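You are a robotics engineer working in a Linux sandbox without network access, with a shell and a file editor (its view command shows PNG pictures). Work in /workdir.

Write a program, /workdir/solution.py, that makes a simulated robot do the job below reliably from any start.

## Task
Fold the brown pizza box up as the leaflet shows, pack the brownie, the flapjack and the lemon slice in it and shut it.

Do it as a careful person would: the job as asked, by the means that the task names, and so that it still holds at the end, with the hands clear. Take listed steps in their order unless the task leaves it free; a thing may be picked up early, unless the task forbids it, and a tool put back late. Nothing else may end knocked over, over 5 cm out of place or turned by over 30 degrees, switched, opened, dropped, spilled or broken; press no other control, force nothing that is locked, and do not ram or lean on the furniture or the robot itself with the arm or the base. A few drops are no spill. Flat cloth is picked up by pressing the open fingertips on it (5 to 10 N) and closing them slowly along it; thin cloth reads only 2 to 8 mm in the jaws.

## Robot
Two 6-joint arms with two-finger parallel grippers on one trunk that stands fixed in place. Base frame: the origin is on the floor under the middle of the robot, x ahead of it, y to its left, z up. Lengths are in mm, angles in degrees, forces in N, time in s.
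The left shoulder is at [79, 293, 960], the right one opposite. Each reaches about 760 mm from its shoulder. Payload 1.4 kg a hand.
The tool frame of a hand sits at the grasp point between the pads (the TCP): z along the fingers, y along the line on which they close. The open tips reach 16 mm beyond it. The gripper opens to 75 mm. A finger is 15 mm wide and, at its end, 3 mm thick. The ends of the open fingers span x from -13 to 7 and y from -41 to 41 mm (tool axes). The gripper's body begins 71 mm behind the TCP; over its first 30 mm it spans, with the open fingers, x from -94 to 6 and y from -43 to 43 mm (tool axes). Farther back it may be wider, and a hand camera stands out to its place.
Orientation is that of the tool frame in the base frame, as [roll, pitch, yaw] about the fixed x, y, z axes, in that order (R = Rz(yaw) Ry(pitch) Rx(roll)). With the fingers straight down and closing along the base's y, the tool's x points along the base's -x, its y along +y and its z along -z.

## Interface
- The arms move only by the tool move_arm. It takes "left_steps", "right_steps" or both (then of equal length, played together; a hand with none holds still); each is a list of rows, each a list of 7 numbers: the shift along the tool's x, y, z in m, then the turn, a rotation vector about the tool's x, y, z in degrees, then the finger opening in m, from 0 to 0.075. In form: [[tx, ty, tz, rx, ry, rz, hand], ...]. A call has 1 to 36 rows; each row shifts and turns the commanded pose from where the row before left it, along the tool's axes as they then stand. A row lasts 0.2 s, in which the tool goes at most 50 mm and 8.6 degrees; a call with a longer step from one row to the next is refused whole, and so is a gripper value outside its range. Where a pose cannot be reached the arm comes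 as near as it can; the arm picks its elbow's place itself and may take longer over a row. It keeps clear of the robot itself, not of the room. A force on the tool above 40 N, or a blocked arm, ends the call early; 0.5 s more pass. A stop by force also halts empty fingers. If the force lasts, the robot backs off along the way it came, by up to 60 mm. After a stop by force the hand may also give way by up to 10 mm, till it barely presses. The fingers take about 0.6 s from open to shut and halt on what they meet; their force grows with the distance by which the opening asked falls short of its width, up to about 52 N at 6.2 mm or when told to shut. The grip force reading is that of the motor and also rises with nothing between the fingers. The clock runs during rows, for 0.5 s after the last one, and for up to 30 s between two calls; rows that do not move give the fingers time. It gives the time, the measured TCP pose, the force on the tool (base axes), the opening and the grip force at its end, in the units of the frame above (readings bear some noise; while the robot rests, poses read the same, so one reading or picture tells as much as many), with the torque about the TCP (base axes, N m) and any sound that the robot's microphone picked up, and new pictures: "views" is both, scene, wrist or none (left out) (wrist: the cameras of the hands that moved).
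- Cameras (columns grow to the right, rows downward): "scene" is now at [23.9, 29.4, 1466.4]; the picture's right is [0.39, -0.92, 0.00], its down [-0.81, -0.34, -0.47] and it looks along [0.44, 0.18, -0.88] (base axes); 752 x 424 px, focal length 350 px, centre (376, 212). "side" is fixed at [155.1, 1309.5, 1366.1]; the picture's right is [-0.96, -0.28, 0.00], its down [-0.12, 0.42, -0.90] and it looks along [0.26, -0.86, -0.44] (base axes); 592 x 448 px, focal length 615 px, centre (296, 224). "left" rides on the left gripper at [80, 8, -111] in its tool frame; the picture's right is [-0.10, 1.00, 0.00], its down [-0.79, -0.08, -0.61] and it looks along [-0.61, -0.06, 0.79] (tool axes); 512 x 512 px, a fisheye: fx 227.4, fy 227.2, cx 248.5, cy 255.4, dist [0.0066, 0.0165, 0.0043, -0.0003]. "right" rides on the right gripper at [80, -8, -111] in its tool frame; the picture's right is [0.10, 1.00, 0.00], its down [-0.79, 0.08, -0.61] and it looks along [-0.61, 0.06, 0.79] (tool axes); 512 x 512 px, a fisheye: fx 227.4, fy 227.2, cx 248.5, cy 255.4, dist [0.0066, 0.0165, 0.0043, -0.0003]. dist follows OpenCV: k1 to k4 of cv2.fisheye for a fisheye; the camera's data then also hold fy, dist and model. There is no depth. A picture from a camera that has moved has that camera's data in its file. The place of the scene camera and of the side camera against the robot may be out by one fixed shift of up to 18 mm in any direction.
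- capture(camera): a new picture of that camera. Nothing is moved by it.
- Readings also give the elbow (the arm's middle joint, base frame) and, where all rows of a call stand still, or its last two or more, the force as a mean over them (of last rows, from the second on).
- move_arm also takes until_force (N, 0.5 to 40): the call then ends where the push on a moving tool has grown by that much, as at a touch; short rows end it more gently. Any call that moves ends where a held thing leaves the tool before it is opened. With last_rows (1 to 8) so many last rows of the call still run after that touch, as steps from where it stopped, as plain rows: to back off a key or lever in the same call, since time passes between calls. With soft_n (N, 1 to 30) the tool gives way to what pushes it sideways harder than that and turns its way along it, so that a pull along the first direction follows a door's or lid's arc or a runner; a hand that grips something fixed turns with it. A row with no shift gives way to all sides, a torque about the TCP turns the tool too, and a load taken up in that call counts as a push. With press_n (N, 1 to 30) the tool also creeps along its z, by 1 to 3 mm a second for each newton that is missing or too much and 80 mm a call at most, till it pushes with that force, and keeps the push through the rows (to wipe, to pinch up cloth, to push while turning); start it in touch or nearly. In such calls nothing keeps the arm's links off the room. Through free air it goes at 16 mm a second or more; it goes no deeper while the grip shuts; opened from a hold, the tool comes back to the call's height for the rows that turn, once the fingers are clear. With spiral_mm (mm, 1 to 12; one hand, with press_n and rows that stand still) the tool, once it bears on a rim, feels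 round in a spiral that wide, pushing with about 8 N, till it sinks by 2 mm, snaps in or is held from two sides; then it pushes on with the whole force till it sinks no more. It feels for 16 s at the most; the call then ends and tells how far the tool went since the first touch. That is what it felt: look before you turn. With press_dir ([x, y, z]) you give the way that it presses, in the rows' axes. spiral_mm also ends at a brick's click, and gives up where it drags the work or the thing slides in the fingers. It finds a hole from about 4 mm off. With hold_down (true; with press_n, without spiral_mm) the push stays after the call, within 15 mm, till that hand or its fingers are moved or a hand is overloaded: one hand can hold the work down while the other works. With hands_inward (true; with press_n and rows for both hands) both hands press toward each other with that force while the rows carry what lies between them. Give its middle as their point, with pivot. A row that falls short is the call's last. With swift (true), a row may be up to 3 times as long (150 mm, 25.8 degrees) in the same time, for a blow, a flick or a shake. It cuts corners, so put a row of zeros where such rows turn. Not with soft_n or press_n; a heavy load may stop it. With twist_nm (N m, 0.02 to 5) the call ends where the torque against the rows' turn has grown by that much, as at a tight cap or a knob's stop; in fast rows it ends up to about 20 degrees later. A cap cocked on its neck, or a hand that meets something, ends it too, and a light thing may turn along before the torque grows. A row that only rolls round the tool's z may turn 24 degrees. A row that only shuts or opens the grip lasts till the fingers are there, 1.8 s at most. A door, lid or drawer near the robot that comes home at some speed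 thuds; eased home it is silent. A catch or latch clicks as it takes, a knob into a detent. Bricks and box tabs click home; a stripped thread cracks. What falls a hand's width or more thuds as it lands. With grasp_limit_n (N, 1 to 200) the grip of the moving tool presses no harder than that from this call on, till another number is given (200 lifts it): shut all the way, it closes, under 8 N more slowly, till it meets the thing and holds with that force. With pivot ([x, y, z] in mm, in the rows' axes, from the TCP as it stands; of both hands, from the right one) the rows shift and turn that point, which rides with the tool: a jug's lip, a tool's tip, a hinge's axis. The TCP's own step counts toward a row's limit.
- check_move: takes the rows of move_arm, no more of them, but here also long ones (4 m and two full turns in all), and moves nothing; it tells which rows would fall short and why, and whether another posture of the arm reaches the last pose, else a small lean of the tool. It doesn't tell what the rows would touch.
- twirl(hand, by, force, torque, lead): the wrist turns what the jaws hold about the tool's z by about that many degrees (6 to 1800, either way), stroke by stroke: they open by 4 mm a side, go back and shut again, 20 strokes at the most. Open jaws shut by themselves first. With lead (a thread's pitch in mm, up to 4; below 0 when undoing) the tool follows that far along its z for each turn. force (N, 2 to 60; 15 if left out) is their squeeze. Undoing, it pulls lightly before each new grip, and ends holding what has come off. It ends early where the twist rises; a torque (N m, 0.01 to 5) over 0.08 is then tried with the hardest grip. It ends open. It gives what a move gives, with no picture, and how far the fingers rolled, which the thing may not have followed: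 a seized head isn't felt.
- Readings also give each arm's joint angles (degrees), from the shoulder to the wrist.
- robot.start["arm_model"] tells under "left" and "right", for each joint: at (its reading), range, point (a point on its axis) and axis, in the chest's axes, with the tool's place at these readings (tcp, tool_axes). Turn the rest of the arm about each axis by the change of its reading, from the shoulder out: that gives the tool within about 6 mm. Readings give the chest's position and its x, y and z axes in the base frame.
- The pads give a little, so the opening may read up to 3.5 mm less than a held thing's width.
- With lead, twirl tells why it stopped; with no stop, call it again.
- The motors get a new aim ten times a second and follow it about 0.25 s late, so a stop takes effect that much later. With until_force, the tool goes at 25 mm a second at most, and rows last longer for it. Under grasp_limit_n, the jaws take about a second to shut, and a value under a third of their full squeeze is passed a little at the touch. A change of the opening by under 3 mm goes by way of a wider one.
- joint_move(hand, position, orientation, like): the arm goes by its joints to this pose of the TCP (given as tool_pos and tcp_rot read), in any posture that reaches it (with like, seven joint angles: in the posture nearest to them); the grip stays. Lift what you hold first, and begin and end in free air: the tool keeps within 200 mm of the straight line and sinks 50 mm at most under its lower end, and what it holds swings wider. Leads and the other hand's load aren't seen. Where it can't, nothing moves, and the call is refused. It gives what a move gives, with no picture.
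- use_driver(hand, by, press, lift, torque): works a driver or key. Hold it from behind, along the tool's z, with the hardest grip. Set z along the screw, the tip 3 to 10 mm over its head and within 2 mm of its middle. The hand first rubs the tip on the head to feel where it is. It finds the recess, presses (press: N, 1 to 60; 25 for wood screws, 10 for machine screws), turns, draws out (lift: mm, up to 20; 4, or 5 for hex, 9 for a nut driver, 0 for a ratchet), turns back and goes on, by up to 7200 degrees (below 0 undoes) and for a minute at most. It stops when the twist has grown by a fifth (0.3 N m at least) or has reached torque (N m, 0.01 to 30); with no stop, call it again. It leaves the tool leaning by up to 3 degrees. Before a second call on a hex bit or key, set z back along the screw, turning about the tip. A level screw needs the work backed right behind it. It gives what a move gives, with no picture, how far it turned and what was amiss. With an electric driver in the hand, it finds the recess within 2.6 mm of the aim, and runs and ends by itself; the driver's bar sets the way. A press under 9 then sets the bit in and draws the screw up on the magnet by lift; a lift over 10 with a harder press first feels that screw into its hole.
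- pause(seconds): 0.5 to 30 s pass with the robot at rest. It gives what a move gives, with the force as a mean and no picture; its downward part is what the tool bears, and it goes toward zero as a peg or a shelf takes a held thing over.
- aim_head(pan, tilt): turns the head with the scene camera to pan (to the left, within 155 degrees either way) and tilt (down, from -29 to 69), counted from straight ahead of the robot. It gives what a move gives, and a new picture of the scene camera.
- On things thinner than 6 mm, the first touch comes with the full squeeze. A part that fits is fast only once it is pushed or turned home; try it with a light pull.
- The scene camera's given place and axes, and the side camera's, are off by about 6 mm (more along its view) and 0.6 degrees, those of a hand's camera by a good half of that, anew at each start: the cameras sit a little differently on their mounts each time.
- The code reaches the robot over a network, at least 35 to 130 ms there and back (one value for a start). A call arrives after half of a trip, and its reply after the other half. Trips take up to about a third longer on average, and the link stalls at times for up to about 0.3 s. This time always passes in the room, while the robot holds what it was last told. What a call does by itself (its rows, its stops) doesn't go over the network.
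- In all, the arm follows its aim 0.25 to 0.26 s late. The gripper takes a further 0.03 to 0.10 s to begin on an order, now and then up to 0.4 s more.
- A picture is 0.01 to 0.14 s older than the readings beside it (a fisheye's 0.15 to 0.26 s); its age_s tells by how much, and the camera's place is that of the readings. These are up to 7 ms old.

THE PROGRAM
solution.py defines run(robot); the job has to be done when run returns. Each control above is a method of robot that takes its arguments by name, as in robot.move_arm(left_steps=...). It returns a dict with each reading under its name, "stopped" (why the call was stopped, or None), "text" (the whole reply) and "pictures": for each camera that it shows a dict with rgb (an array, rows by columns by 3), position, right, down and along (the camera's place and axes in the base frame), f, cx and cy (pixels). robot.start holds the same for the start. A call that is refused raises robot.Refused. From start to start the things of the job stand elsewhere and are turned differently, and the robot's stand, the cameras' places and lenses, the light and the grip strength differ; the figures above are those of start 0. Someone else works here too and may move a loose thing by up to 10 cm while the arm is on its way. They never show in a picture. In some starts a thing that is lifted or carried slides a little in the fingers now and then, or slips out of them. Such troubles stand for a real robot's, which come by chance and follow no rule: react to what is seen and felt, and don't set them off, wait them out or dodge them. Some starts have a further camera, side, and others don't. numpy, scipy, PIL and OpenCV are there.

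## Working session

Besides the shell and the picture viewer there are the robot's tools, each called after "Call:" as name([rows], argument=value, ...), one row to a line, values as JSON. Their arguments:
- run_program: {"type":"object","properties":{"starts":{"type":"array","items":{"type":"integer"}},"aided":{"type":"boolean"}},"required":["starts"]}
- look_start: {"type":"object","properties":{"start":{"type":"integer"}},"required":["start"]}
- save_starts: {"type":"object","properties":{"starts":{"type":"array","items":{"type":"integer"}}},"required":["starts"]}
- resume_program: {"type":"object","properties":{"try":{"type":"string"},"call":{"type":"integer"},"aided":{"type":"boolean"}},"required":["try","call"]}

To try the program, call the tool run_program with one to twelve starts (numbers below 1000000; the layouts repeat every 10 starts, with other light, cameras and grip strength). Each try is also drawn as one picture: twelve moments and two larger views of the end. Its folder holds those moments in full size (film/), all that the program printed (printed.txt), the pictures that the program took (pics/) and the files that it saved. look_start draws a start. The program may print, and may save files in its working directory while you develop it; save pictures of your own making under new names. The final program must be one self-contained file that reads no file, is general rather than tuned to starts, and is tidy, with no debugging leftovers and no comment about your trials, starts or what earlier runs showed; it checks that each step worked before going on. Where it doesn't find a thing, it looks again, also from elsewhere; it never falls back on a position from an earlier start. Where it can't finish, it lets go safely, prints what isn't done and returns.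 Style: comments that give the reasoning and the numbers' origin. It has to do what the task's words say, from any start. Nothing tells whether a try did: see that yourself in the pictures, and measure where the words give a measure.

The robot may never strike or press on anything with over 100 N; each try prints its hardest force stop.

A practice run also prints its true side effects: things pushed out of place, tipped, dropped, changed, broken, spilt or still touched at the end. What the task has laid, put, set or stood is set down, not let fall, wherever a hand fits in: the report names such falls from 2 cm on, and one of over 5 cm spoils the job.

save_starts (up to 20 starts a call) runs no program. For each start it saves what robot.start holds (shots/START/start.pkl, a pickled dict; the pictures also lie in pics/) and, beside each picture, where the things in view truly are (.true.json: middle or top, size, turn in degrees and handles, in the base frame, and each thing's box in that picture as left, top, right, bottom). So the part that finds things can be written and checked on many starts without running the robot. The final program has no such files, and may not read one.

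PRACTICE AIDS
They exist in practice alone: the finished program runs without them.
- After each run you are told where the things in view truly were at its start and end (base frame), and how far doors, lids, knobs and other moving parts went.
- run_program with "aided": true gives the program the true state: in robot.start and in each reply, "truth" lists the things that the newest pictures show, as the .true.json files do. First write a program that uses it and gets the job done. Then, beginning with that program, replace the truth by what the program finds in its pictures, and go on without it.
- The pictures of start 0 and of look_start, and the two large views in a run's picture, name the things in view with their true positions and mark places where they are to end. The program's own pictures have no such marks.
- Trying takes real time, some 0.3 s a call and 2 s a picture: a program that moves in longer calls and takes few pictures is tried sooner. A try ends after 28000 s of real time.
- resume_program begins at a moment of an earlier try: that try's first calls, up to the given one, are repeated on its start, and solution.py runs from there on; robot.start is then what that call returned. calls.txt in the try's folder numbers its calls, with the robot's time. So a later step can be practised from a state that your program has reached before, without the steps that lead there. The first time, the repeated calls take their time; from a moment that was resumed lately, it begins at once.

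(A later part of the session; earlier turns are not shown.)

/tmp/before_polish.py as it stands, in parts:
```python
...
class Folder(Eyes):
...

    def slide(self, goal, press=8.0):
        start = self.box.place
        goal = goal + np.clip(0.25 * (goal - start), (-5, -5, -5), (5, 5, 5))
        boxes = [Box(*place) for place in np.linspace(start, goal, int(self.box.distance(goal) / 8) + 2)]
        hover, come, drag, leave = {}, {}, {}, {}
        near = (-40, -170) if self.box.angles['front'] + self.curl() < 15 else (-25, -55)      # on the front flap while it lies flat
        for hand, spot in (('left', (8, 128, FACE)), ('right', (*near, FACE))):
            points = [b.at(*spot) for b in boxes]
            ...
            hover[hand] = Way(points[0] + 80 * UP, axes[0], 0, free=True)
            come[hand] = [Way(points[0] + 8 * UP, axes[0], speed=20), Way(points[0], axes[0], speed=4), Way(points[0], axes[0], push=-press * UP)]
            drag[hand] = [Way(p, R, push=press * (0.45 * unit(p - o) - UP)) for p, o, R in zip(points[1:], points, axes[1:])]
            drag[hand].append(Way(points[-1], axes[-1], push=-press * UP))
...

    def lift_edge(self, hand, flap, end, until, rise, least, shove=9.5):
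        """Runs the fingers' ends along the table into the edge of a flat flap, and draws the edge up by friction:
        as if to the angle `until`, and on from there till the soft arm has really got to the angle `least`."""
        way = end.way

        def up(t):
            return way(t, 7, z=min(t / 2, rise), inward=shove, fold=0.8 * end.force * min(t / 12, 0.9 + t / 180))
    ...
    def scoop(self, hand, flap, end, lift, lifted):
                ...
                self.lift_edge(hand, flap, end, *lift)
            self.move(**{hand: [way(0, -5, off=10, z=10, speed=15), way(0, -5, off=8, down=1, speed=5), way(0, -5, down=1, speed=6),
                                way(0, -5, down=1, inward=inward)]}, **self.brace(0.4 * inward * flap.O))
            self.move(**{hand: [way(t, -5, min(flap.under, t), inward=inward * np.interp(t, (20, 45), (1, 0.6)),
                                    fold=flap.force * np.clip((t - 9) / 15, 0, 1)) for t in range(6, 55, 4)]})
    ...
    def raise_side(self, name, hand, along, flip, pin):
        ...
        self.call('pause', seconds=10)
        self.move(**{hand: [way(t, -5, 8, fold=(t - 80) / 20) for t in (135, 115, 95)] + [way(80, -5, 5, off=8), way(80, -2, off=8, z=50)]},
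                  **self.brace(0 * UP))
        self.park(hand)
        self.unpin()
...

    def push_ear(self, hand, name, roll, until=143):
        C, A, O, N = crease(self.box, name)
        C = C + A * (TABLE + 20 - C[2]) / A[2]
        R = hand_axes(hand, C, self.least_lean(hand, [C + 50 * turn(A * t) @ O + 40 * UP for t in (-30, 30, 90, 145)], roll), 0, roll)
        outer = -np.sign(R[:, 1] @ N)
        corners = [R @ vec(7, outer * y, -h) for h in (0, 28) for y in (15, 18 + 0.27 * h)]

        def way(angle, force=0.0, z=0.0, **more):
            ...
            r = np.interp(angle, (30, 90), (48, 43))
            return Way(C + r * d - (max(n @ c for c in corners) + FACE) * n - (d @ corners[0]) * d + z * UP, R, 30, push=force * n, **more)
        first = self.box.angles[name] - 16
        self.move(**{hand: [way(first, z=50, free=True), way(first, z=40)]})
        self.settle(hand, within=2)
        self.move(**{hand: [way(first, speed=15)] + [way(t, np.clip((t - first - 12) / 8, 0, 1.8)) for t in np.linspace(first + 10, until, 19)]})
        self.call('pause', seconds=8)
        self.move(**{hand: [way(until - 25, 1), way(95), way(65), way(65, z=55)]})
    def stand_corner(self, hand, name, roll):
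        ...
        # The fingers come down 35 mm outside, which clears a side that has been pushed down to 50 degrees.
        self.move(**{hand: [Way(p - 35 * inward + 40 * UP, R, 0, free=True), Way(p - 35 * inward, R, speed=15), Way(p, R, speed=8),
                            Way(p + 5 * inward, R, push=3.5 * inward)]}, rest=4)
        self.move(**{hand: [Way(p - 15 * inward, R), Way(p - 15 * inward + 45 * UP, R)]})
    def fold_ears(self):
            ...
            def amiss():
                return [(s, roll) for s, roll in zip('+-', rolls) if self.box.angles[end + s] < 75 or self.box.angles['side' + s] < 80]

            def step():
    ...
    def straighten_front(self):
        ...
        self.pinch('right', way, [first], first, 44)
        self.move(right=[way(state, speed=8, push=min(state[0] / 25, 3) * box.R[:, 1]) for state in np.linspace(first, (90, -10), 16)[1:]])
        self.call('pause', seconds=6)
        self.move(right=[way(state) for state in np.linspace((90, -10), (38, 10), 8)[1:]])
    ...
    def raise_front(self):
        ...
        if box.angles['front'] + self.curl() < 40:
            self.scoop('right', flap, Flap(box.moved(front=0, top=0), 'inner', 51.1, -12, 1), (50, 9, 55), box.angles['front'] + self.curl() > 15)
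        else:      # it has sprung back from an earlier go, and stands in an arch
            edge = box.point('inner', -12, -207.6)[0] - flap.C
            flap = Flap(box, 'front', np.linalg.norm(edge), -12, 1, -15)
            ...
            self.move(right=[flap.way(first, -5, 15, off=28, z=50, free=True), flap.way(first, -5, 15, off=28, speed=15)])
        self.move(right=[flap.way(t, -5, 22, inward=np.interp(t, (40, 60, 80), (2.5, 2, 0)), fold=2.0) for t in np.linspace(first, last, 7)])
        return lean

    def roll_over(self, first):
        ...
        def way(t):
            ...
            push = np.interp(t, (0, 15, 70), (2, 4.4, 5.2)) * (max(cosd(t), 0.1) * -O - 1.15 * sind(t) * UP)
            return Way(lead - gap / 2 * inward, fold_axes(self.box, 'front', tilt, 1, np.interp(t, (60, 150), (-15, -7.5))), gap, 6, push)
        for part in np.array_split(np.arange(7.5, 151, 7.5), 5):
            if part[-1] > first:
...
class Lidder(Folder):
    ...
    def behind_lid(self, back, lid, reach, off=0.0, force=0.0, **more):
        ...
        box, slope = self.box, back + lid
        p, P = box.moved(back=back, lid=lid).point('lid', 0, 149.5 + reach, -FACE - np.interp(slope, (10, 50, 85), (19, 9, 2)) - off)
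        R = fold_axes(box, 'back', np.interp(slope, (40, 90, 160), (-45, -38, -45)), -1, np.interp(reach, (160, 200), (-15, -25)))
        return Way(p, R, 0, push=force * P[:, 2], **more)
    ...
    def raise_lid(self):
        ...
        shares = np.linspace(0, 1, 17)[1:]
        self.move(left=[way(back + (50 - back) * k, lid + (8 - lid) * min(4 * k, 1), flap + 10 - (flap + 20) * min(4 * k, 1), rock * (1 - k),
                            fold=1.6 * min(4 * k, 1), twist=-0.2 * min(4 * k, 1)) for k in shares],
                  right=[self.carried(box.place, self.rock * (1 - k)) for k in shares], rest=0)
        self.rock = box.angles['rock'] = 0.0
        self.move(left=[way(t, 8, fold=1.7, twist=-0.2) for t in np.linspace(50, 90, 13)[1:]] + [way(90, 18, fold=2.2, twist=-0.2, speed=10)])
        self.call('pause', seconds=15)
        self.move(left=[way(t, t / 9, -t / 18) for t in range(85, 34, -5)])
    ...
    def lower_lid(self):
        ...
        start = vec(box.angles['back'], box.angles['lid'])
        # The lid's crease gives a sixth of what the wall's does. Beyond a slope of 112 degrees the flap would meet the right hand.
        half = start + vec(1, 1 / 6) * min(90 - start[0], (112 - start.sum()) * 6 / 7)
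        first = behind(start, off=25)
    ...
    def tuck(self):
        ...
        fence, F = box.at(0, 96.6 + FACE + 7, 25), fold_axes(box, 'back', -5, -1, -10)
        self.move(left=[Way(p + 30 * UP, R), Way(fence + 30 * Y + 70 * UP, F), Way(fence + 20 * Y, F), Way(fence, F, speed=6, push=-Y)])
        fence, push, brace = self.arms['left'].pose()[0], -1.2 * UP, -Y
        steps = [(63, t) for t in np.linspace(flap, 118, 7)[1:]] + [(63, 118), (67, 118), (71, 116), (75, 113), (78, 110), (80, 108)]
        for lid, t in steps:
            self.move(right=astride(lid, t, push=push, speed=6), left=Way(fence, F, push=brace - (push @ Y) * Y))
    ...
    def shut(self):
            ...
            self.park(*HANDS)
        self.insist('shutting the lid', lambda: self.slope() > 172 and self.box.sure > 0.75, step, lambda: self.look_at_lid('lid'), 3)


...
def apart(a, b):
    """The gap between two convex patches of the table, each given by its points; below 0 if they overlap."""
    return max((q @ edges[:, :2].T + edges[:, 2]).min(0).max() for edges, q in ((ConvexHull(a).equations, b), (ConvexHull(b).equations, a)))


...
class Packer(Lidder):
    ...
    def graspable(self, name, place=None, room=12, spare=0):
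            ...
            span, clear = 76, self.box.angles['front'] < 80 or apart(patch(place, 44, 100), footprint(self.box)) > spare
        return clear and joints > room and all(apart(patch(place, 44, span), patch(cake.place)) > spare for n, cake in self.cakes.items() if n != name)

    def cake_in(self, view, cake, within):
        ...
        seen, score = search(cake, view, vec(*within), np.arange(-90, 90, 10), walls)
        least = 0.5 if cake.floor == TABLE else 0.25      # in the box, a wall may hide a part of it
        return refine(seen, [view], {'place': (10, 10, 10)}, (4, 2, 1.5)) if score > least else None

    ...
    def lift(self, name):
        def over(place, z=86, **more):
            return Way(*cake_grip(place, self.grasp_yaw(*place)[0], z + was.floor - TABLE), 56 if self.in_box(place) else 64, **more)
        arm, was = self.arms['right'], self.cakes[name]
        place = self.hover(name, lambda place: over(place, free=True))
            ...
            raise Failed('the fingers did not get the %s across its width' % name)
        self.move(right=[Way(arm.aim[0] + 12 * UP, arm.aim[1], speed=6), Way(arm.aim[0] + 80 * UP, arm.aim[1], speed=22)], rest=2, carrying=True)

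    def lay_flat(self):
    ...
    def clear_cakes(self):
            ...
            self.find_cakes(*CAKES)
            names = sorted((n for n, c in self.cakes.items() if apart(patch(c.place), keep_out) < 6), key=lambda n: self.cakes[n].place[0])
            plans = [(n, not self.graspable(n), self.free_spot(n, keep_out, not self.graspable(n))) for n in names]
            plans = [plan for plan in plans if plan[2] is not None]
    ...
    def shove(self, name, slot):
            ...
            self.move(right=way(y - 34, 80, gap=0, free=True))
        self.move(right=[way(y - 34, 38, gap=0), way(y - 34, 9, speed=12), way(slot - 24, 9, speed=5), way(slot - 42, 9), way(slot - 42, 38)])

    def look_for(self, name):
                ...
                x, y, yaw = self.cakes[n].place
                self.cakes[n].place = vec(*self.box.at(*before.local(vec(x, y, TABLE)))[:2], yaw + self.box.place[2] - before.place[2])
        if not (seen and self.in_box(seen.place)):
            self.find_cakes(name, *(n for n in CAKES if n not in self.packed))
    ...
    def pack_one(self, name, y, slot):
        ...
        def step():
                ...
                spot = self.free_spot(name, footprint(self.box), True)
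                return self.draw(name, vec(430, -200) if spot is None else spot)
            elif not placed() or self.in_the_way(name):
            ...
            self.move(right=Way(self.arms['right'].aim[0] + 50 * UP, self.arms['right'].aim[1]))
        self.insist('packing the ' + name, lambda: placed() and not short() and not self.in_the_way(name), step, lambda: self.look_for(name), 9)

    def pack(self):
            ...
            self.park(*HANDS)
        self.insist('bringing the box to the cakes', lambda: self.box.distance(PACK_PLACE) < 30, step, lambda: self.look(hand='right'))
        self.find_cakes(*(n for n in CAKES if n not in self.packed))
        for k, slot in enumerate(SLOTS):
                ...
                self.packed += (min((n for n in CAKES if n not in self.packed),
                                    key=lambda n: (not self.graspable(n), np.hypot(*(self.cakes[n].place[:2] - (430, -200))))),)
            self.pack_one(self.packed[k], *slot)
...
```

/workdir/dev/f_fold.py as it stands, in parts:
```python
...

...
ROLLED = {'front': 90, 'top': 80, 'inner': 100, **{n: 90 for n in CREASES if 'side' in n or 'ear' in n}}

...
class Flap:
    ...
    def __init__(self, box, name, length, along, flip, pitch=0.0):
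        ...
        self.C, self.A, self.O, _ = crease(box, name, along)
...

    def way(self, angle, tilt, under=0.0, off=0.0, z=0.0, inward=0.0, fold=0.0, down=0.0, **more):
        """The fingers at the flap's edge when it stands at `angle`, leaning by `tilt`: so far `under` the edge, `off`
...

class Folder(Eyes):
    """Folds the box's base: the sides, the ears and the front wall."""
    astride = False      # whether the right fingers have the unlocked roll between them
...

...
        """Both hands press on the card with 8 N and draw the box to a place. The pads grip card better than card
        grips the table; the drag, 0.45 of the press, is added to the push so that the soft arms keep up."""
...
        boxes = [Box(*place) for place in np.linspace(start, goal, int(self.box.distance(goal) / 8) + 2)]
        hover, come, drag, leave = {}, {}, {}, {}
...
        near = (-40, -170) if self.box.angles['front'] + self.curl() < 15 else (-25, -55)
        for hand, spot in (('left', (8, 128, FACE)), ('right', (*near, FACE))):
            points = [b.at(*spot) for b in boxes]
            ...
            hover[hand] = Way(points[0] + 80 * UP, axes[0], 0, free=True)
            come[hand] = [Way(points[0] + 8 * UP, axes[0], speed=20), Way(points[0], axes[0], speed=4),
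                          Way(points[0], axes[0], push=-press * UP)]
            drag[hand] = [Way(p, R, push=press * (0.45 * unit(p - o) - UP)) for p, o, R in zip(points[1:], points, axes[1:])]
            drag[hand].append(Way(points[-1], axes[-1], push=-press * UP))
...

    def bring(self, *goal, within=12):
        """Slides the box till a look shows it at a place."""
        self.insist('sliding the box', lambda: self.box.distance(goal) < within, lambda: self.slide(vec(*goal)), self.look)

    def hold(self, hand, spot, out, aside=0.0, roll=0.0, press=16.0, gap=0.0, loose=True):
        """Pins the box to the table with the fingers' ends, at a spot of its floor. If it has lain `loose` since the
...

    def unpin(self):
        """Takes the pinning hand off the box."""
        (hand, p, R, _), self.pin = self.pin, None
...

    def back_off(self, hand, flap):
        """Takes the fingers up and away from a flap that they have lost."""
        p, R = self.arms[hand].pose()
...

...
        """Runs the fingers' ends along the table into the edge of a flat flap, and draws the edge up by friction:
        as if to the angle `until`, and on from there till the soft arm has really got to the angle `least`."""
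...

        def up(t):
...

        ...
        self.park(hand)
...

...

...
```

```bash
cd /workdir/dev; cat > /tmp/ed4.py <<'EOF'
from sub import sub
from doc import doc
sub('f_fold.py',
("EARS_PLACE = (415, 112, 2)\nROLLED", "EARS_PLACE = (415, 112, 2)      # square to the robot, with one end of the box before each hand\n# The creases' angles once the front wall is rolled over its ears.\nROLLED"),
("""        self.force = 245 / length
        self.under = min(length / 5.5, 25)
""", """        self.force = 245 / length                 # what makes the crease yield
        self.under = min(length / 5.5, 25)        # how far the fingers reach past the edge, once they are behind it
"""),
("""        goal = goal + np.clip(0.25 * (goal - start), (-5, -5, -5), (5, 5, 5))
""", """        goal = goal + np.clip(0.25 * (goal - start), -5, 5)      # the box lags the soft arms by up to 5 mm
"""),
("""        near = (-40, -170) if self.box.angles['front'] + self.curl() < 15 else (-25, -55)      # on the front flap while it lies flat
""", """        # The farther apart the hands, the better they turn it: the right one is on the front flap while that lies flat.
        near = (-40, -170) if self.box.angles['front'] + self.curl() < 15 else (-25, -55)
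"""),
("""            come[hand] = [Way(points[0] + 8 * UP, axes[0], speed=20), Way(points[0], axes[0], speed=4), Way(points[0], axes[0], push=-press * UP)]
""", """            come[hand] = [Way(points[0] + 8 * UP, axes[0], speed=20), Way(points[0], axes[0], speed=4),
                          Way(points[0], axes[0], push=-press * UP)]
"""),
("""            self.move(**{hand: [way(0, -5, off=10, z=10, speed=15), way(0, -5, off=8, down=1, speed=5), way(0, -5, down=1, speed=6),
                                way(0, -5, down=1, inward=inward)]}, **self.brace(0.4 * inward * flap.O))
""", """            self.move(**{hand: [way(0, -5, off=10, z=10, speed=15), way(0, -5, off=8, down=1, speed=5),
                                way(0, -5, down=1, speed=6), way(0, -5, down=1, inward=inward)]},
                      **self.brace(0.4 * inward * flap.O))
"""),
("""            self.move(**{hand: [way(first, -5, 14, off=18, z=45), way(first, -5, 14, off=18, speed=15)]
                         + [way(t, -5, np.interp(t, (100, 124), (14, 10)), fold=4.6 * min((t - first) / 55, 1)) for t in np.linspace(first, 124, 9)]})
""", """            over = [way(t, -5, np.interp(t, (100, 124), (14, 10)), fold=4.6 * min((t - first) / 55, 1))
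                    for t in np.linspace(first, 124, 9)]
            self.move(**{hand: [way(first, -5, 14, off=18, z=45), way(first, -5, 14, off=18, speed=15)] + over})
"""),
("""        self.move(**{hand: [way(t, -5, 8, fold=(t - 80) / 20) for t in (135, 115, 95)] + [way(80, -5, 5, off=8), way(80, -2, off=8, z=50)]},
                  **self.brace(0 * UP))
""", """        back = [way(t, -5, 8, fold=(t - 80) / 20) for t in (135, 115, 95)]
        self.move(**{hand: back + [way(80, -5, 5, off=8), way(80, -2, off=8, z=50)]}, **self.brace(0 * UP))
"""),
("""    def push_ear(self, hand, name, roll, until=143):
        C, A, O, N = crease(self.box, name)
""", """    def push_ear(self, hand, name, roll):
        (C, A, O, N), until = crease(self.box, name), 143
"""),
("""        R = hand_axes(hand, C, self.least_lean(hand, [C + 50 * turn(A * t) @ O + 40 * UP for t in (-30, 30, 90, 145)], roll), 0, roll)
        outer = -np.sign(R[:, 1] @ N)
""", """        sweep = [C + 50 * turn(A * t) @ O + 40 * UP for t in (-30, 30, 90, 145)]
        R = hand_axes(hand, C, self.least_lean(hand, sweep, roll), 0, roll)
        outer = -np.sign(R[:, 1] @ N)
        # The pushing finger's edges, at its end and at the ear's top; it thickens by 0.27 mm a mm.
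"""),
("""            return Way(C + r * d - (max(n @ c for c in corners) + FACE) * n - (d @ corners[0]) * d + z * UP, R, 30, push=force * n, **more)
""", """            p = C + r * d - (max(n @ c for c in corners) + FACE) * n - (d @ corners[0]) * d
            return Way(p + z * UP, R, 30, push=force * n, **more)
"""),
("""        self.move(**{hand: [way(first, speed=15)] + [way(t, np.clip((t - first - 12) / 8, 0, 1.8)) for t in np.linspace(first + 10, until, 19)]})
""", """        swing = [way(t, np.clip((t - first - 12) / 8, 0, 1.8)) for t in np.linspace(first + 10, until, 19)]
        self.move(**{hand: [way(first, speed=15)] + swing})
"""),
("""Way(p - 35 * inward, R, speed=15), Way(p, R, speed=8),
                            Way(p + 5""", """Way(p - 35 * inward, R, speed=15),
                            Way(p, R, speed=8), Way(p + 5"""),
("""                return [(s, roll) for s, roll in zip('+-', rolls) if self.box.angles[end + s] < 75 or self.box.angles['side' + s] < 80]
""", """                angles = self.box.angles
                return [(s, roll) for s, roll in zip('+-', rolls) if angles[end + s] < 75 or angles['side' + s] < 80]
"""),
("""        self.move(right=[way(state, speed=8, push=min(state[0] / 25, 3) * box.R[:, 1]) for state in np.linspace(first, (90, -10), 16)[1:]])
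""", """        self.move(right=[way(state, speed=8, push=min(state[0] / 25, 3) * box.R[:, 1])
                         for state in np.linspace(first, (90, -10), 16)[1:]])
"""),
("""            self.scoop('right', flap, Flap(box.moved(front=0, top=0), 'inner', 51.1, -12, 1), (50, 9, 55), box.angles['front'] + self.curl() > 15)
        else:      # it has sprung back from an earlier go, and stands in an arch
""", """            inner = Flap(box.moved(front=0, top=0), 'inner', 51.1, -12, 1)
            self.scoop('right', flap, inner, (50, 9, 55), box.angles['front'] + self.curl() > 15)
        else:      # it has been up and has sprung back, and stands in an arch
"""),
("""        self.move(right=[flap.way(t, -5, 22, inward=np.interp(t, (40, 60, 80), (2.5, 2, 0)), fold=2.0) for t in np.linspace(first, last, 7)])
""", """        self.move(right=[flap.way(t, -5, 22, inward=np.interp(t, (40, 60, 80), (2.5, 2, 0)), fold=2.0)
                         for t in np.linspace(first, last, 7)])
"""),
("""            return Way(lead - gap / 2 * inward, fold_axes(self.box, 'front', tilt, 1, np.interp(t, (60, 150), (-15, -7.5))), gap, 6, push)
""", """            R = fold_axes(self.box, 'front', tilt, 1, np.interp(t, (60, 150), (-15, -7.5)))
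            return Way(lead - gap / 2 * inward, R, gap, 6, push)
"""),
("""            tilt = np.interp(t, (0, 60""", """            # The hand tilts so that only the finger's end touches; the push stays about square to the strip.
            tilt = np.interp(t, (0, 60"""),
("""        if not 6 < arm.opening < 11:
""", """        if not 6 < arm.opening < 11:      # three layers of card are 8.7 mm
"""),
("""        if self.arms[hand].opening < 0.6:
""", """        if self.arms[hand].opening < 0.6:      # one layer of card reads about 2.4 mm
"""),
("""        for name, how in (('side-',""", """        # For each side: the hand, where along the side it works and which way round; then the other hand's pin.
        for name, how in (('side-',"""),
("""        # The check looks from the box's other end""", """        # For each end: the hand, its roll at either ear, the other hand's pin, and where the check looks from.
        # The check looks from the box's other end"""),
("""    def lift_edge(self, hand, flap, end, until, rise, least, shove=9.5):""", """    def lift_edge(self, hand, flap, end, until, rise, least):"""),
("""        way = end.way

""", """        # At the pads' friction on card (0.55), this shove carries the 4.6 N at which a 53 mm flap's crease yields.
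        way, shove = end.way, 9.5

"""),
("""    def slide(self, goal, press=8.0):
        start = self.box.place
""", """    def slide(self, goal):
        start, press = self.box.place, 8.0
"""),
)
doc('f_fold.py',
('def way(self, angle', "The fingers at the flap's edge when it stands at `angle`, leaning by `tilt`: so far `under` the edge, `off` it and (z) above it. The forces go `inward` along the card, the way that it folds, and `down`."),
('class Folder', "Folds the box's base: the sides, the ears and the front wall."),
('def slide(', "Both hands press on the card with 8 N and draw the box to a place. The pads grip card better than card grips the table; the drag, 0.45 of the press, is added to the push so that the soft arms keep up."),
('def bring(', "Slides the box till a look shows it at a place."),
('def hold(', "Pins the box to the table with the fingers' ends, at a spot of its floor. If it has lain `loose` since the last look, the hand's camera first makes sure that it is still there."),
('def unpin(', "Takes the pinning hand off the box."),
('def back_off(', "Takes the fingers up and away from a flap that they have lost."),
('def raise_side(', "Bends a side over to 148 degrees, from where it springs back to about 87. At its edge, 53 mm from the crease, that takes 4.6 N."),
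('def fold_sides(', "Leaflet step 2. The ears will draw the sides the last few degrees in."),
('def push_ear(', "Sweeps an upright ear round to 143 degrees with the back of one finger, near the ear's far end."),
('def fold_ears(', "Leaflet step 3. An ear that stands within 15 degrees of square is brought in by its wall."),
('def clicks(', "How many of the front wall's two tabs have been heard to go home."),
('def curl(', "How far the strip on the front wall has turned over; at 180 degrees it lies down inside the wall."),
('def straighten_front(', "A strip that is already curled would only curl further under a push. So it is pinched, stood upright, and let spring back."),
('def put_down(', "Fingers that are astride the unlocked roll have to leave it in their own way."),
('def grip_wall(', "Takes the rolled front wall in the right jaws, their ends z mm above the floor."),
('def fold_front(', "Leaflet steps 4 and 5. They are done once both tabs have clicked and a look shows the roll shut."),
)
sub('g_lid.py',
("""        p, P = box.moved(back=back, lid=lid).point('lid', 0, 149.5 + reach, -FACE - np.interp(slope, (10, 50, 85), (19, 9, 2)) - off)
""", """        under = FACE + np.interp(slope, (10, 50, 85), (19, 9, 2)) + off
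        p, P = box.moved(back=back, lid=lid).point('lid', 0, 149.5 + reach, -under)
"""),
("""        self.move(left=[way(back + (50 - back) * k, lid + (8 - lid) * min(4 * k, 1), flap + 10 - (flap + 20) * min(4 * k, 1), rock * (1 - k),
                            fold=1.6 * min(4 * k, 1), twist=-0.2 * min(4 * k, 1)) for k in shares],
""", """        self.move(left=[way(back + (50 - back) * k, lid + (8 - lid) * load, flap + 10 - (flap + 20) * load, rock * (1 - k),
                            fold=1.6 * load, twist=-0.2 * load) for k, load in zip(shares, np.minimum(4 * shares, 1))],
"""),
("""        self.move(left=[way(t, 8, fold=1.7, twist=-0.2) for t in np.linspace(50, 90, 13)[1:]] + [way(90, 18, fold=2.2, twist=-0.2, speed=10)])
""", """        self.move(left=[way(t, 8, fold=1.7, twist=-0.2) for t in np.linspace(50, 90, 13)[1:]]
                  + [way(90, 18, fold=2.2, twist=-0.2, speed=10)])
"""),
("""        self.call('pause', seconds=15)
""", """        self.call('pause', seconds=15)      # the ears stop the wall at 90 degrees, so only time can set its crease
"""),
("""        # The lid's crease gives a sixth of what the wall's does. Beyond a slope of 112 degrees the flap would meet the right hand.
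""", """        # The lid's crease gives a sixth of what the wall's does.
        # Beyond a slope of 112 degrees the flap would meet the right hand.
"""),
("""        self.move(left=[Way(p + 30 * UP, R), Way(fence + 30 * Y + 70 * UP, F), Way(fence + 20 * Y, F), Way(fence, F, speed=6, push=-Y)])
""", """        self.move(left=[Way(p + 30 * UP, R), Way(fence + 30 * Y + 70 * UP, F), Way(fence + 20 * Y, F),
                        Way(fence, F, speed=6, push=-Y)])
"""),
("""        p, R = self.arms['left'].aim
        fence, F""", """        # The right hand has the lid now. The left one goes behind the back wall, so that the box cannot slide away.
        p, R = self.arms['left'].aim
        fence, F"""),
("""        steps = [(63, t) for t in np.linspace(flap, 118, 7)[1:]] + [(63, 118), (67, 118), (71, 116), (75, 113), (78, 110), (80, 108)]
""", """        # The flap is bent under till its edge is inside the front wall, and the lid comes down after it.
        # At each step both hands' pushes are corrected by what they have missed.
        steps = [(63, t) for t in np.linspace(flap, 118, 7)[1:]]
        steps += [(63, 118), (67, 118), (71, 116), (75, 113), (78, 110), (80, 108)]
"""),
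("""        self.insist('shutting the lid', lambda: self.slope() > 172 and self.box.sure > 0.75, step, lambda: self.look_at_lid('lid'), 3)
""", """
        def done():
            return self.slope() > 172 and self.box.sure > 0.75
        self.insist('shutting the lid', done, step, lambda: self.look_at_lid('lid'), 3)
"""),
("""        for name, rests, fold, look in""", """        # For each: the angle that it springs back to, how it is folded, and the look that checks on it.
        for name, rests, fold, look in"""),
("""        self.bend(way, [first], first, 130, 70)
""", """        self.bend(way, [first], first, 130, 70)      # any farther, and the hand would meet the lid
"""),
)
s = open('g_lid.py').read()
assert s.count("    def put_down(self):\n") == 1
doc('g_lid.py',
('class Lidder', "Raises the lid, folds its edges and shuts it. The left hand does the folding, while the right one holds the box by its front wall and turns it as needed."),
('def take_wall(', "The right hand takes hold of the box, unless it has it already."),
('def leave_wall(', "The right hand lets go of the box and rises out of it."),
('def put_down(', "A box that is held tipped is set level before it is let go."),
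('def slope(', "The lid's angle to the floor: 0 lying open, 180 shut."),
('def raise_back(', "Leaflet step 6."),
('def fold_wing(', "Folds a wing, with the box rocked till the lid has the `slope` at which the left hand reaches it. The hand comes round the wing by way of the angles `come`."),
('def fold_flap(', "Folds the lid's flap. The back wall gives 10 degrees under the push, and the hand follows it."),
('def fold_lid_edges(', "Leaflet step 7. Should the back wall sink meanwhile, it is raised again first."),
('def stop_way(', "The right hand with its outer finger against the front wall, or so far `off` it."),
('def tuck(', "The flap would land on the front wall, so the right fingers bend it under and lead it in."),
('def shut(', "Leaflet step 8. The wings and the flap go inside the walls, whose friction then keeps the lid down."),
)
sub('h_cake.py',
("PACK_PLACE = (420, 15, 22)\n", "PACK_PLACE = (420, 15, 22)      # before the right shoulder's reach, with the open front toward the cakes\n".replace("before the right shoulder's reach, with the open front", "in the right hand's reach, with its front")),
("""    return max((q @ edges[:, :2].T + edges[:, 2]).min(0).max() for edges, q in ((ConvexHull(a).equations, b), (ConvexHull(b).equations, a)))
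""", """    pairs = (ConvexHull(a).equations, b), (ConvexHull(b).equations, a)
    return max((points @ edges[:, :2].T + edges[:, 2]).min(0).max() for edges, points in pairs)
"""),
("""        return clear and joints > room and all(apart(patch(place, 44, span), patch(cake.place)) > spare for n, cake in self.cakes.items() if n != name)
""", """        others = [patch(cake.place) for n, cake in self.cakes.items() if n != name]
        return clear and joints > room and all(apart(patch(place, 44, span), other) > spare for other in others)
"""),
("""            return Way(*cake_grip(place, self.grasp_yaw(*place)[0], z + was.floor - TABLE), 56 if self.in_box(place) else 64, **more)
""", """            p, R = cake_grip(place, self.grasp_yaw(*place)[0], z + was.floor - TABLE)
            return Way(p, R, 56 if self.in_box(place) else 64, **more)
"""),
("""        self.move(right=[Way(arm.aim[0] + 12 * UP, arm.aim[1], speed=6), Way(arm.aim[0] + 80 * UP, arm.aim[1], speed=22)], rest=2, carrying=True)
""", """        p, R = self.taken
        self.move(right=[Way(p + 12 * UP, R, speed=6), Way(p + 80 * UP, R, speed=22)], rest=2, carrying=True)
"""),
("""            if ((ground.min(0) > (self.edge + 10, self.end + 6)).all() and apart(ground, keep_out) > (0 if drawn else 15)
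                    and all(apart(patch(spot, 104, 68), patch(other, 104, 68)) > 0 for other in others)
                    and not (drawn and any(apart(way, patch(other)) < min(4, apart(way[4:], patch(other)) - 2) for other in others))
""", """            if ((ground.min(0) > (self.edge + 10, self.end + 6)).all() and apart(ground, keep_out) > (0 if drawn else 15)
                    and all(apart(patch(spot, 104, 68), patch(other, 104, 68)) > 0 for other in others)
                    and not (drawn and any(apart(way, other) < min(4, apart(way[4:], other) - 2) for other in map(patch, others)))
"""),
("""            names = sorted((n for n, c in self.cakes.items() if apart(patch(c.place), keep_out) < 6), key=lambda n: self.cakes[n].place[0])
""", """            names = [n for n, cake in self.cakes.items() if apart(patch(cake.place), keep_out) < 6]
            names.sort(key=lambda n: self.cakes[n].place[0])
"""),
("""        self.move(right=[way(y - 34, 38, gap=0), way(y - 34, 9, speed=12), way(slot - 24, 9, speed=5), way(slot - 42, 9), way(slot - 42, 38)])
""", """        # The shut fingers come down 14 mm from the cake's side, and touch it 24 mm from its middle.
        self.move(right=[way(y - 34, 38, gap=0), way(y - 34, 9, speed=12), way(slot - 24, 9, speed=5),
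                         way(slot - 42, 9), way(slot - 42, 38)])
"""),
("""                self.cakes[n].place = vec(*self.box.at(*before.local(vec(x, y, TABLE)))[:2], yaw + self.box.place[2] - before.place[2])
""", """                p = self.box.at(*before.local(vec(x, y, TABLE)))
                self.cakes[n].place = vec(*p[:2], yaw + self.box.place[2] - before.place[2])
"""),
("""        self.insist('packing the ' + name, lambda: placed() and not short() and not self.in_the_way(name), step, lambda: self.look_for(name), 9)
""", """
        def done():
            return placed() and not short() and not self.in_the_way(name)
        self.insist('packing the ' + name, done, step, lambda: self.look_for(name), 9)
"""),
("""        self.insist('bringing the box to the cakes', lambda: self.box.distance(PACK_PLACE) < 30, step, lambda: self.look(hand='right'))
""", """        self.insist('bringing the box to the cakes', lambda: self.box.distance(PACK_PLACE) < 30, step,
                    lambda: self.look(hand='right'))
"""),
("""        least = 0.5 if cake.floor == TABLE else 0.25      # in the box, a wall may hide a part of it
""", """        # On the table, the leaflet's drawings score up to nearly 0.5; in the box, a wall may hide a part of the cake.
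        least = 0.5 if cake.floor == TABLE else 0.25
"""),
("(430, -200) if spot", "(*HANDY) if spot"),
("- (430, -200))", "- HANDY)"),
("# Where each cake is laid,", "HANDY = (430, -200)             # where the right hand takes a cake most easily\n# Where each cake is laid,"),
("""        along = np.arange(10, 100)
""", """        # The cake's end is where its colour stops, on a line from the fingers toward the camera.
        along = np.arange(10, 100)
"""),
("""        seen = self.cake_in(self.hand_view('right'), self.cakes[name], (110, 110))
""", """        # A last look from just above it, as someone may have moved it while the hand came down.
        seen = self.cake_in(self.hand_view('right'), self.cakes[name], (110, 110))
"""),
)
sub('h_cake.py', ("vec(*HANDY) if spot", "HANDY if spot"))
doc('h_cake.py',
('def cake_grip(', "The tip's pose for holding a cake, z mm above the table."),
('def footprint(', "The corners of all the box's panels, seen from above."),
('class Packer', "Handles the cakes, all with the right hand."),
('def draw(', "Presses on the top of a cake that the fingers do not get round, and draws it to where they do. It takes 6 N, as the joints' friction can swallow half of that."),
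('def lift(', "Takes a cake across its width and lifts it. It is soft, so the grip is only 12 N."),
('def set_down(', "Lowers the held cake till it bears on what is under it, and only then opens the fingers."),
('def let_go(', "Opens the fingers just enough to come free, since a wall or another cake may be near."),
('def shift(', "Sets a cake down elsewhere on the table."),
('def pack_one(', "Lays a cake in the box at y and pushes it to its slot. Each round does what the last look shows to be missing."),
('def pack(', "Brings the open box near the cakes, and packs them one by one."),
)
doc('i_run.py', ('def run(', "Does the steps in their order. If one cannot be finished, the hands let go and what is left is printed."))
EOF
PYTHONPATH=.:$PYTHONPATH python3 /tmp/ed4.py; cd ..; ./mkfinal; python3 /tmp/lint.py; awk 'length>130{print NR": "$0}' solution.py | cut -c1-80
cat > /tmp/astd.py <<'EOF'
import ast,difflib,sys
def norm(f):
    T=ast.parse(open(f).read())
    for n in ast.walk(T):
        if isinstance(n,(ast.FunctionDef,ast.ClassDef,ast.Module)) and ast.get_docstring(n): n.body=n.body[1:] or [ast.Pass()]
    return ast.unparse(T).split('\n')
d=[l for l in difflib.unified_diff(norm(sys.argv[1]),norm(sys.argv[2]),n=0,lineterm='') if l[0] in '+-']
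print(len(d),'changed lines')
EOF
python3 /tmp/astd.py /tmp/before_polish.py solution.py
```

```text
2169 solution.py
181:        q = q + self.way * (PLAY + np.where(self.way > 0, self.drag[1], self.drag[0]))
621:        fitting = (inner > WARM) & np.where(self.clear[:, None], inner - outer > 0.15, outer > WARM)
no doc: vec unit cosd sind R poses poses park rolled
  never by name crease along;  never by name refine reaches;  never by name scan least;  never by name shadow grow;  never by name search others;  never by name fold_axes flip;  never by name patch width;  never by name patch length;  never by name pose q;  never by name __init__ floor;  never by name fit_box unsure;  never by name insist tries;  never by name way under;  never by name graspable spare;  never by name graspable room;
lines 2170 {120: 37, 130: 0, 140: 0, 150: 0}
110 changed lines
```

```bash
cd /workdir/dev; cat > /tmp/ed5.py <<'EOF'
from sub import sub
sub('h_cake.py', ("""        # On the table, the leaflet's drawings score up to nearly 0.5; in the box, a wall may hide a part of the cake.
""", """        # A cake in full view scores about 0.8, a brown drawing on the leaflet half that. In the box, a wall may hide half.
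"""))
EOF
PYTHONPATH=.:$PYTHONPATH python3 /tmp/ed5.py; cat dry | head -70
```

```text
#!/usr/bin/env python3
# dry [layouts]: runs solution.py against a robot that is always where it was aimed, with perfect eyes
import sys,os,pickle,json,traceback; sys.path.insert(0,'/workdir'); os.chdir('/workdir/tmp')
import solution as S, numpy as np
S.RESUME=None
for n in ('keep','versus','gauge','mark','where','fingers','show','induce','induced'): setattr(S,n,lambda *a,**k:None)
def LOG(*a):
    if a and isinstance(a[0],str) and (a[0].startswith('!!') or 'Error' in a[0] or 'Failed' in a[0]): print(*a)
S.LOG=LOG
G=dict(S.__dict__); src=open('/workdir/dev/plan.py').read(); exec(src[src.index('def hull'):src.index('def fold_axes')]+src[src.index('def plate'):src.index('def path_balls')],G)
EDGE=[295,332,295,247,243,292,285,238,285,290]; END=[-360,-365,-464,-465,-360,-262,-415,-320,-350,-368]
def here(): return ' '.join([f'{f.name}:{f.lineno}' for f in traceback.extract_stack() if 'solution' in f.filename and f.name not in('move','orders','step','<dictcomp>','<lambda>','insist')][-2:])
def fs(): return {f.name for f in traceback.extract_stack()}
low={}; cur={}
def note(k,v,*more):
    if v<low.get(k,(99,))[0]: low[k]=(round(v),'L%d'%cur['L'],*more)
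def call(self,name,**a):
    self.robot.n+=1
    for h,arm in self.arms.items():
        arm.q=arm.aim_q+S.PLAY*arm.way; arm.opening=arm.gap
        if arm.gap==0: arm.opening=40 if fs()&{'lift','set_down','bring_over','lay'} else 0 if 'press_roll' in fs() else 8 if h=='right' and fs()&{'grip_wall','roll_over','lock_roll','carry'} else 2
    self.heard+=' click' if 'press_roll' in here() else ''
    return {**cur['st'],'stopped':None}
S.Body.call=call
o=S.Arm.order
def order(self,p,R,push):
    r=self.solve(p,R)[1]
    if r<12: note((self.hand,here()),r,p.round(),self.solve(p,R)[0].round())
    out=o(self,p,R,push)
    P,A,tcp,ax=S.links(self.hand,self.aim_q); J=np.c_[np.cross(A,(tcp-P)/1000),A]
    f=np.linalg.norm(np.linalg.solve(J,self.way*S.vec(.5,1.4,1.3,1,.9,.7)*S.STIFF+J@push)[:3])
    if f>PH: note(('phantom',self.hand,here()),-f,p.round(),self.aim_q.round())
    H=G['hull'](self.gap); z=(p+H[:,:3]@R.T)[:,2]-H[:,3]-S.TABLE
    k=np.argmin(np.where(H[:,2]<-40,z,99))
    if z[k]<25: note(('table',self.hand,here()),z[k],H[k],p.round())
    return out
PH=float(os.environ.get('PH',33))
S.Arm.order=order
op=S.Body.play
def play(self,orders,*a,**k):
    for i in range(0,max(len(o) for o in orders.values()),2):
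        B={}
        for h,arm in self.arms.items():
            q,g=orders[h][min(i,len(orders[h])-1)] if h in orders else (arm.told,arm.gap)
            _,_,p,R=S.links(h,q); B[h]=G['balls'](h,p+R@S.TIP,R,g)[0]
        for tag,v,lim in (('apart',G['apart'](B['left'],B['right']),42),('plate',min(G['plate'](b[:27]) for b in B.values()),36)):
            if v<lim: note((tag,here()),v,'row',i)
    return op(self,orders,*a,**k)
S.Body.play=play
E=S.Eyes
class V:
    def coloured(s,n): return None
    def pixels(s,P): return P
S.sample=lambda im,P: 1.*(np.arange(len(P))<29)
E.hand_view=E.scene_view=lambda *a:V()
E.seen_in=lambda s,v:s.box
def survey(self,postures):
    self.park(*S.HANDS); self.box=self.box or S.Box(*cur['T']['brown pizza box']); self.edge,self.end=EDGE[cur['L']],END[cur['L']]
    for hand,s in S.SIDE.items():
        for x,y,z,out,aside,roll in postures: self.move(**{hand:self.look_way(hand,self.box.at(0,0,z)+(x,s*y,0),out,s*aside,s*roll)})
        p,R=self.arms[hand].aim; self.move(**{hand:[S.Way(p+40*S.UP,R),self.park_way(hand)]})
E.survey=survey
def fit_box(self,views,unsure=(),**k):
    for n in unsure:
        if n=='front': pass
        if 'ear' in n: self.box.angles[n]=88
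    self.box.sure=1; return self.box
E.fit_box=fit_box
S.Folder.bears=lambda *a:True
def cake_in(self,view,cake,*a,**k): 
```

```bash
cd /workdir/dev; tail -n +71 dry; # every joint order, before and after the tidy-up
sed -e "s|sys.path.insert(0,'/workdir')|sys.path.insert(0,os.environ['SRC'])|" -e "s|^    out=o(self,p,R,push)|    out=o(self,p,R,push); ALL.append(out)|" -e "s|^low={}|ALL=[]; low={}|" dry > /tmp/dry2; echo "
np.save(os.environ['SRC']+'/all.npy',np.array(ALL))" >> /tmp/dry2
mkdir -p /tmp/A /tmp/B; cd /workdir; for v in A:dev_bak_081 B:dev; do (cd ${v#*:}; cat a_core.py b_box.py c_see.py d_job0.py f_fold.py g_lid.py h_cake.py i_run.py z_dev.py; echo; echo 'RESUME=None') > /tmp/${v%:*}/solution.py; done
(SRC=/tmp/A python3 /tmp/dry2 > /tmp/A/out 2>&1 &  SRC=/tmp/B python3 /tmp/dry2 > /tmp/B/out 2>&1; wait); grep -c 'folded, packed' /tmp/A/out /tmp/B/out; python3 -c "
import numpy as np; a,b=np.load('/tmp/A/all.npy'),np.load('/tmp/B/all.npy'); print(a.shape,b.shape,abs(a-b).max() if a.shape==b.shape else '')"
```

```text
    c=cake.moved(cur['T'][cake.name]); return c
S.Packer.cake_in=cake_in
for fn in ('draw','lift','let_go','shove'):
    def wrap(fn=fn,f=getattr(S.Packer,fn)):
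        def g(self,*a,**k):
            if fn=='let_go': p,R=self.arms['right'].aim; cur['T'][cur['held']]=S.vec(p[0]-12*R[0,0],p[1]-12*R[1,0],np.degrees(np.arctan2(R[1,0],R[0,0]))%180); cur['moves']+=' %s>%d,%d'%(cur['held'][0],p[0],p[1])
            r=f(self,*a,**k)
            if fn=='draw': cur['T'][a[0]][:2]=a[1][:2]; cur['moves']+=' %s~%d,%d'%(a[0][0],*a[1][:2])
            if fn=='shove': cur['T'][a[0]][:2]=self.box.at(-8,a[1],0)[:2]
            if fn=='lift': cur['held']=a[0]
            return r
        setattr(S.Packer,fn,g)
    wrap()
BOX=[[458,228,-3.8],[496,136,1.7],[497,46,16.7],[457,71,22.4],[388.55,132.87,-11.05],[479,292,21],[492,44,18],[444,280,12],[457,251,-16.4],[522,115,9.3]]
for L in map(int,sys.argv[1:] or range(10)):
    T={}
    for k in (L,L+10):
        for f in ('scene','right','left'): T.update({t['name']:S.vec(*t['centre'][:2],t['yaw']) for t in json.load(open(f'/workdir/shots/{k}/pics/000_{f}.true.json'))['things'] if t['name'] in S.CAKES})
    T['brown pizza box']=BOX[L]
    cur.update(L=L,T=T,moves='',st=pickle.load(open(f'/workdir/shots/{L}/start.pkl','rb')))
    class Rb: start=cur['st']; Refused=KeyError
    S.run(Rb()); print(L,cur['moves'],flush=True)
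for k,v in low.items(): print(*k,*v)
/tmp/A/out:10
/tmp/B/out:10
(27466, 6) (27466, 6) 0.0
```

```bash
cd /workdir && ./mkfinal; wc solution.py; python3 -c "import ast;ast.parse(open('/workdir/solution.py').read());print('ok')"; python3 /tmp/lint.py; grep -n "truth\|open(\|#D\|INDUCE\|DROPS" solution.py | head
```

```text
2169 solution.py
181:        q = q + self.way * (PLAY + np.where(self.way > 0, self.drag[1], self.drag[0]))
621:        fitting = (inner > WARM) & np.where(self.clear[:, None], inner - outer > 0.15, outer > WARM)
  2169  15980 116127 solution.py
ok
no doc: vec unit cosd sind R poses poses park rolled
  never by name crease along;  never by name refine reaches;  never by name scan least;  never by name shadow grow;  never by name search others;  never by name fold_axes flip;  never by name patch width;  never by name patch length;  never by name pose q;  never by name __init__ floor;  never by name fit_box unsure;  never by name insist tries;  never by name way under;  never by name graspable spare;  never by name graspable room;
lines 2170 {120: 38, 130: 0, 140: 0, 150: 0}
```

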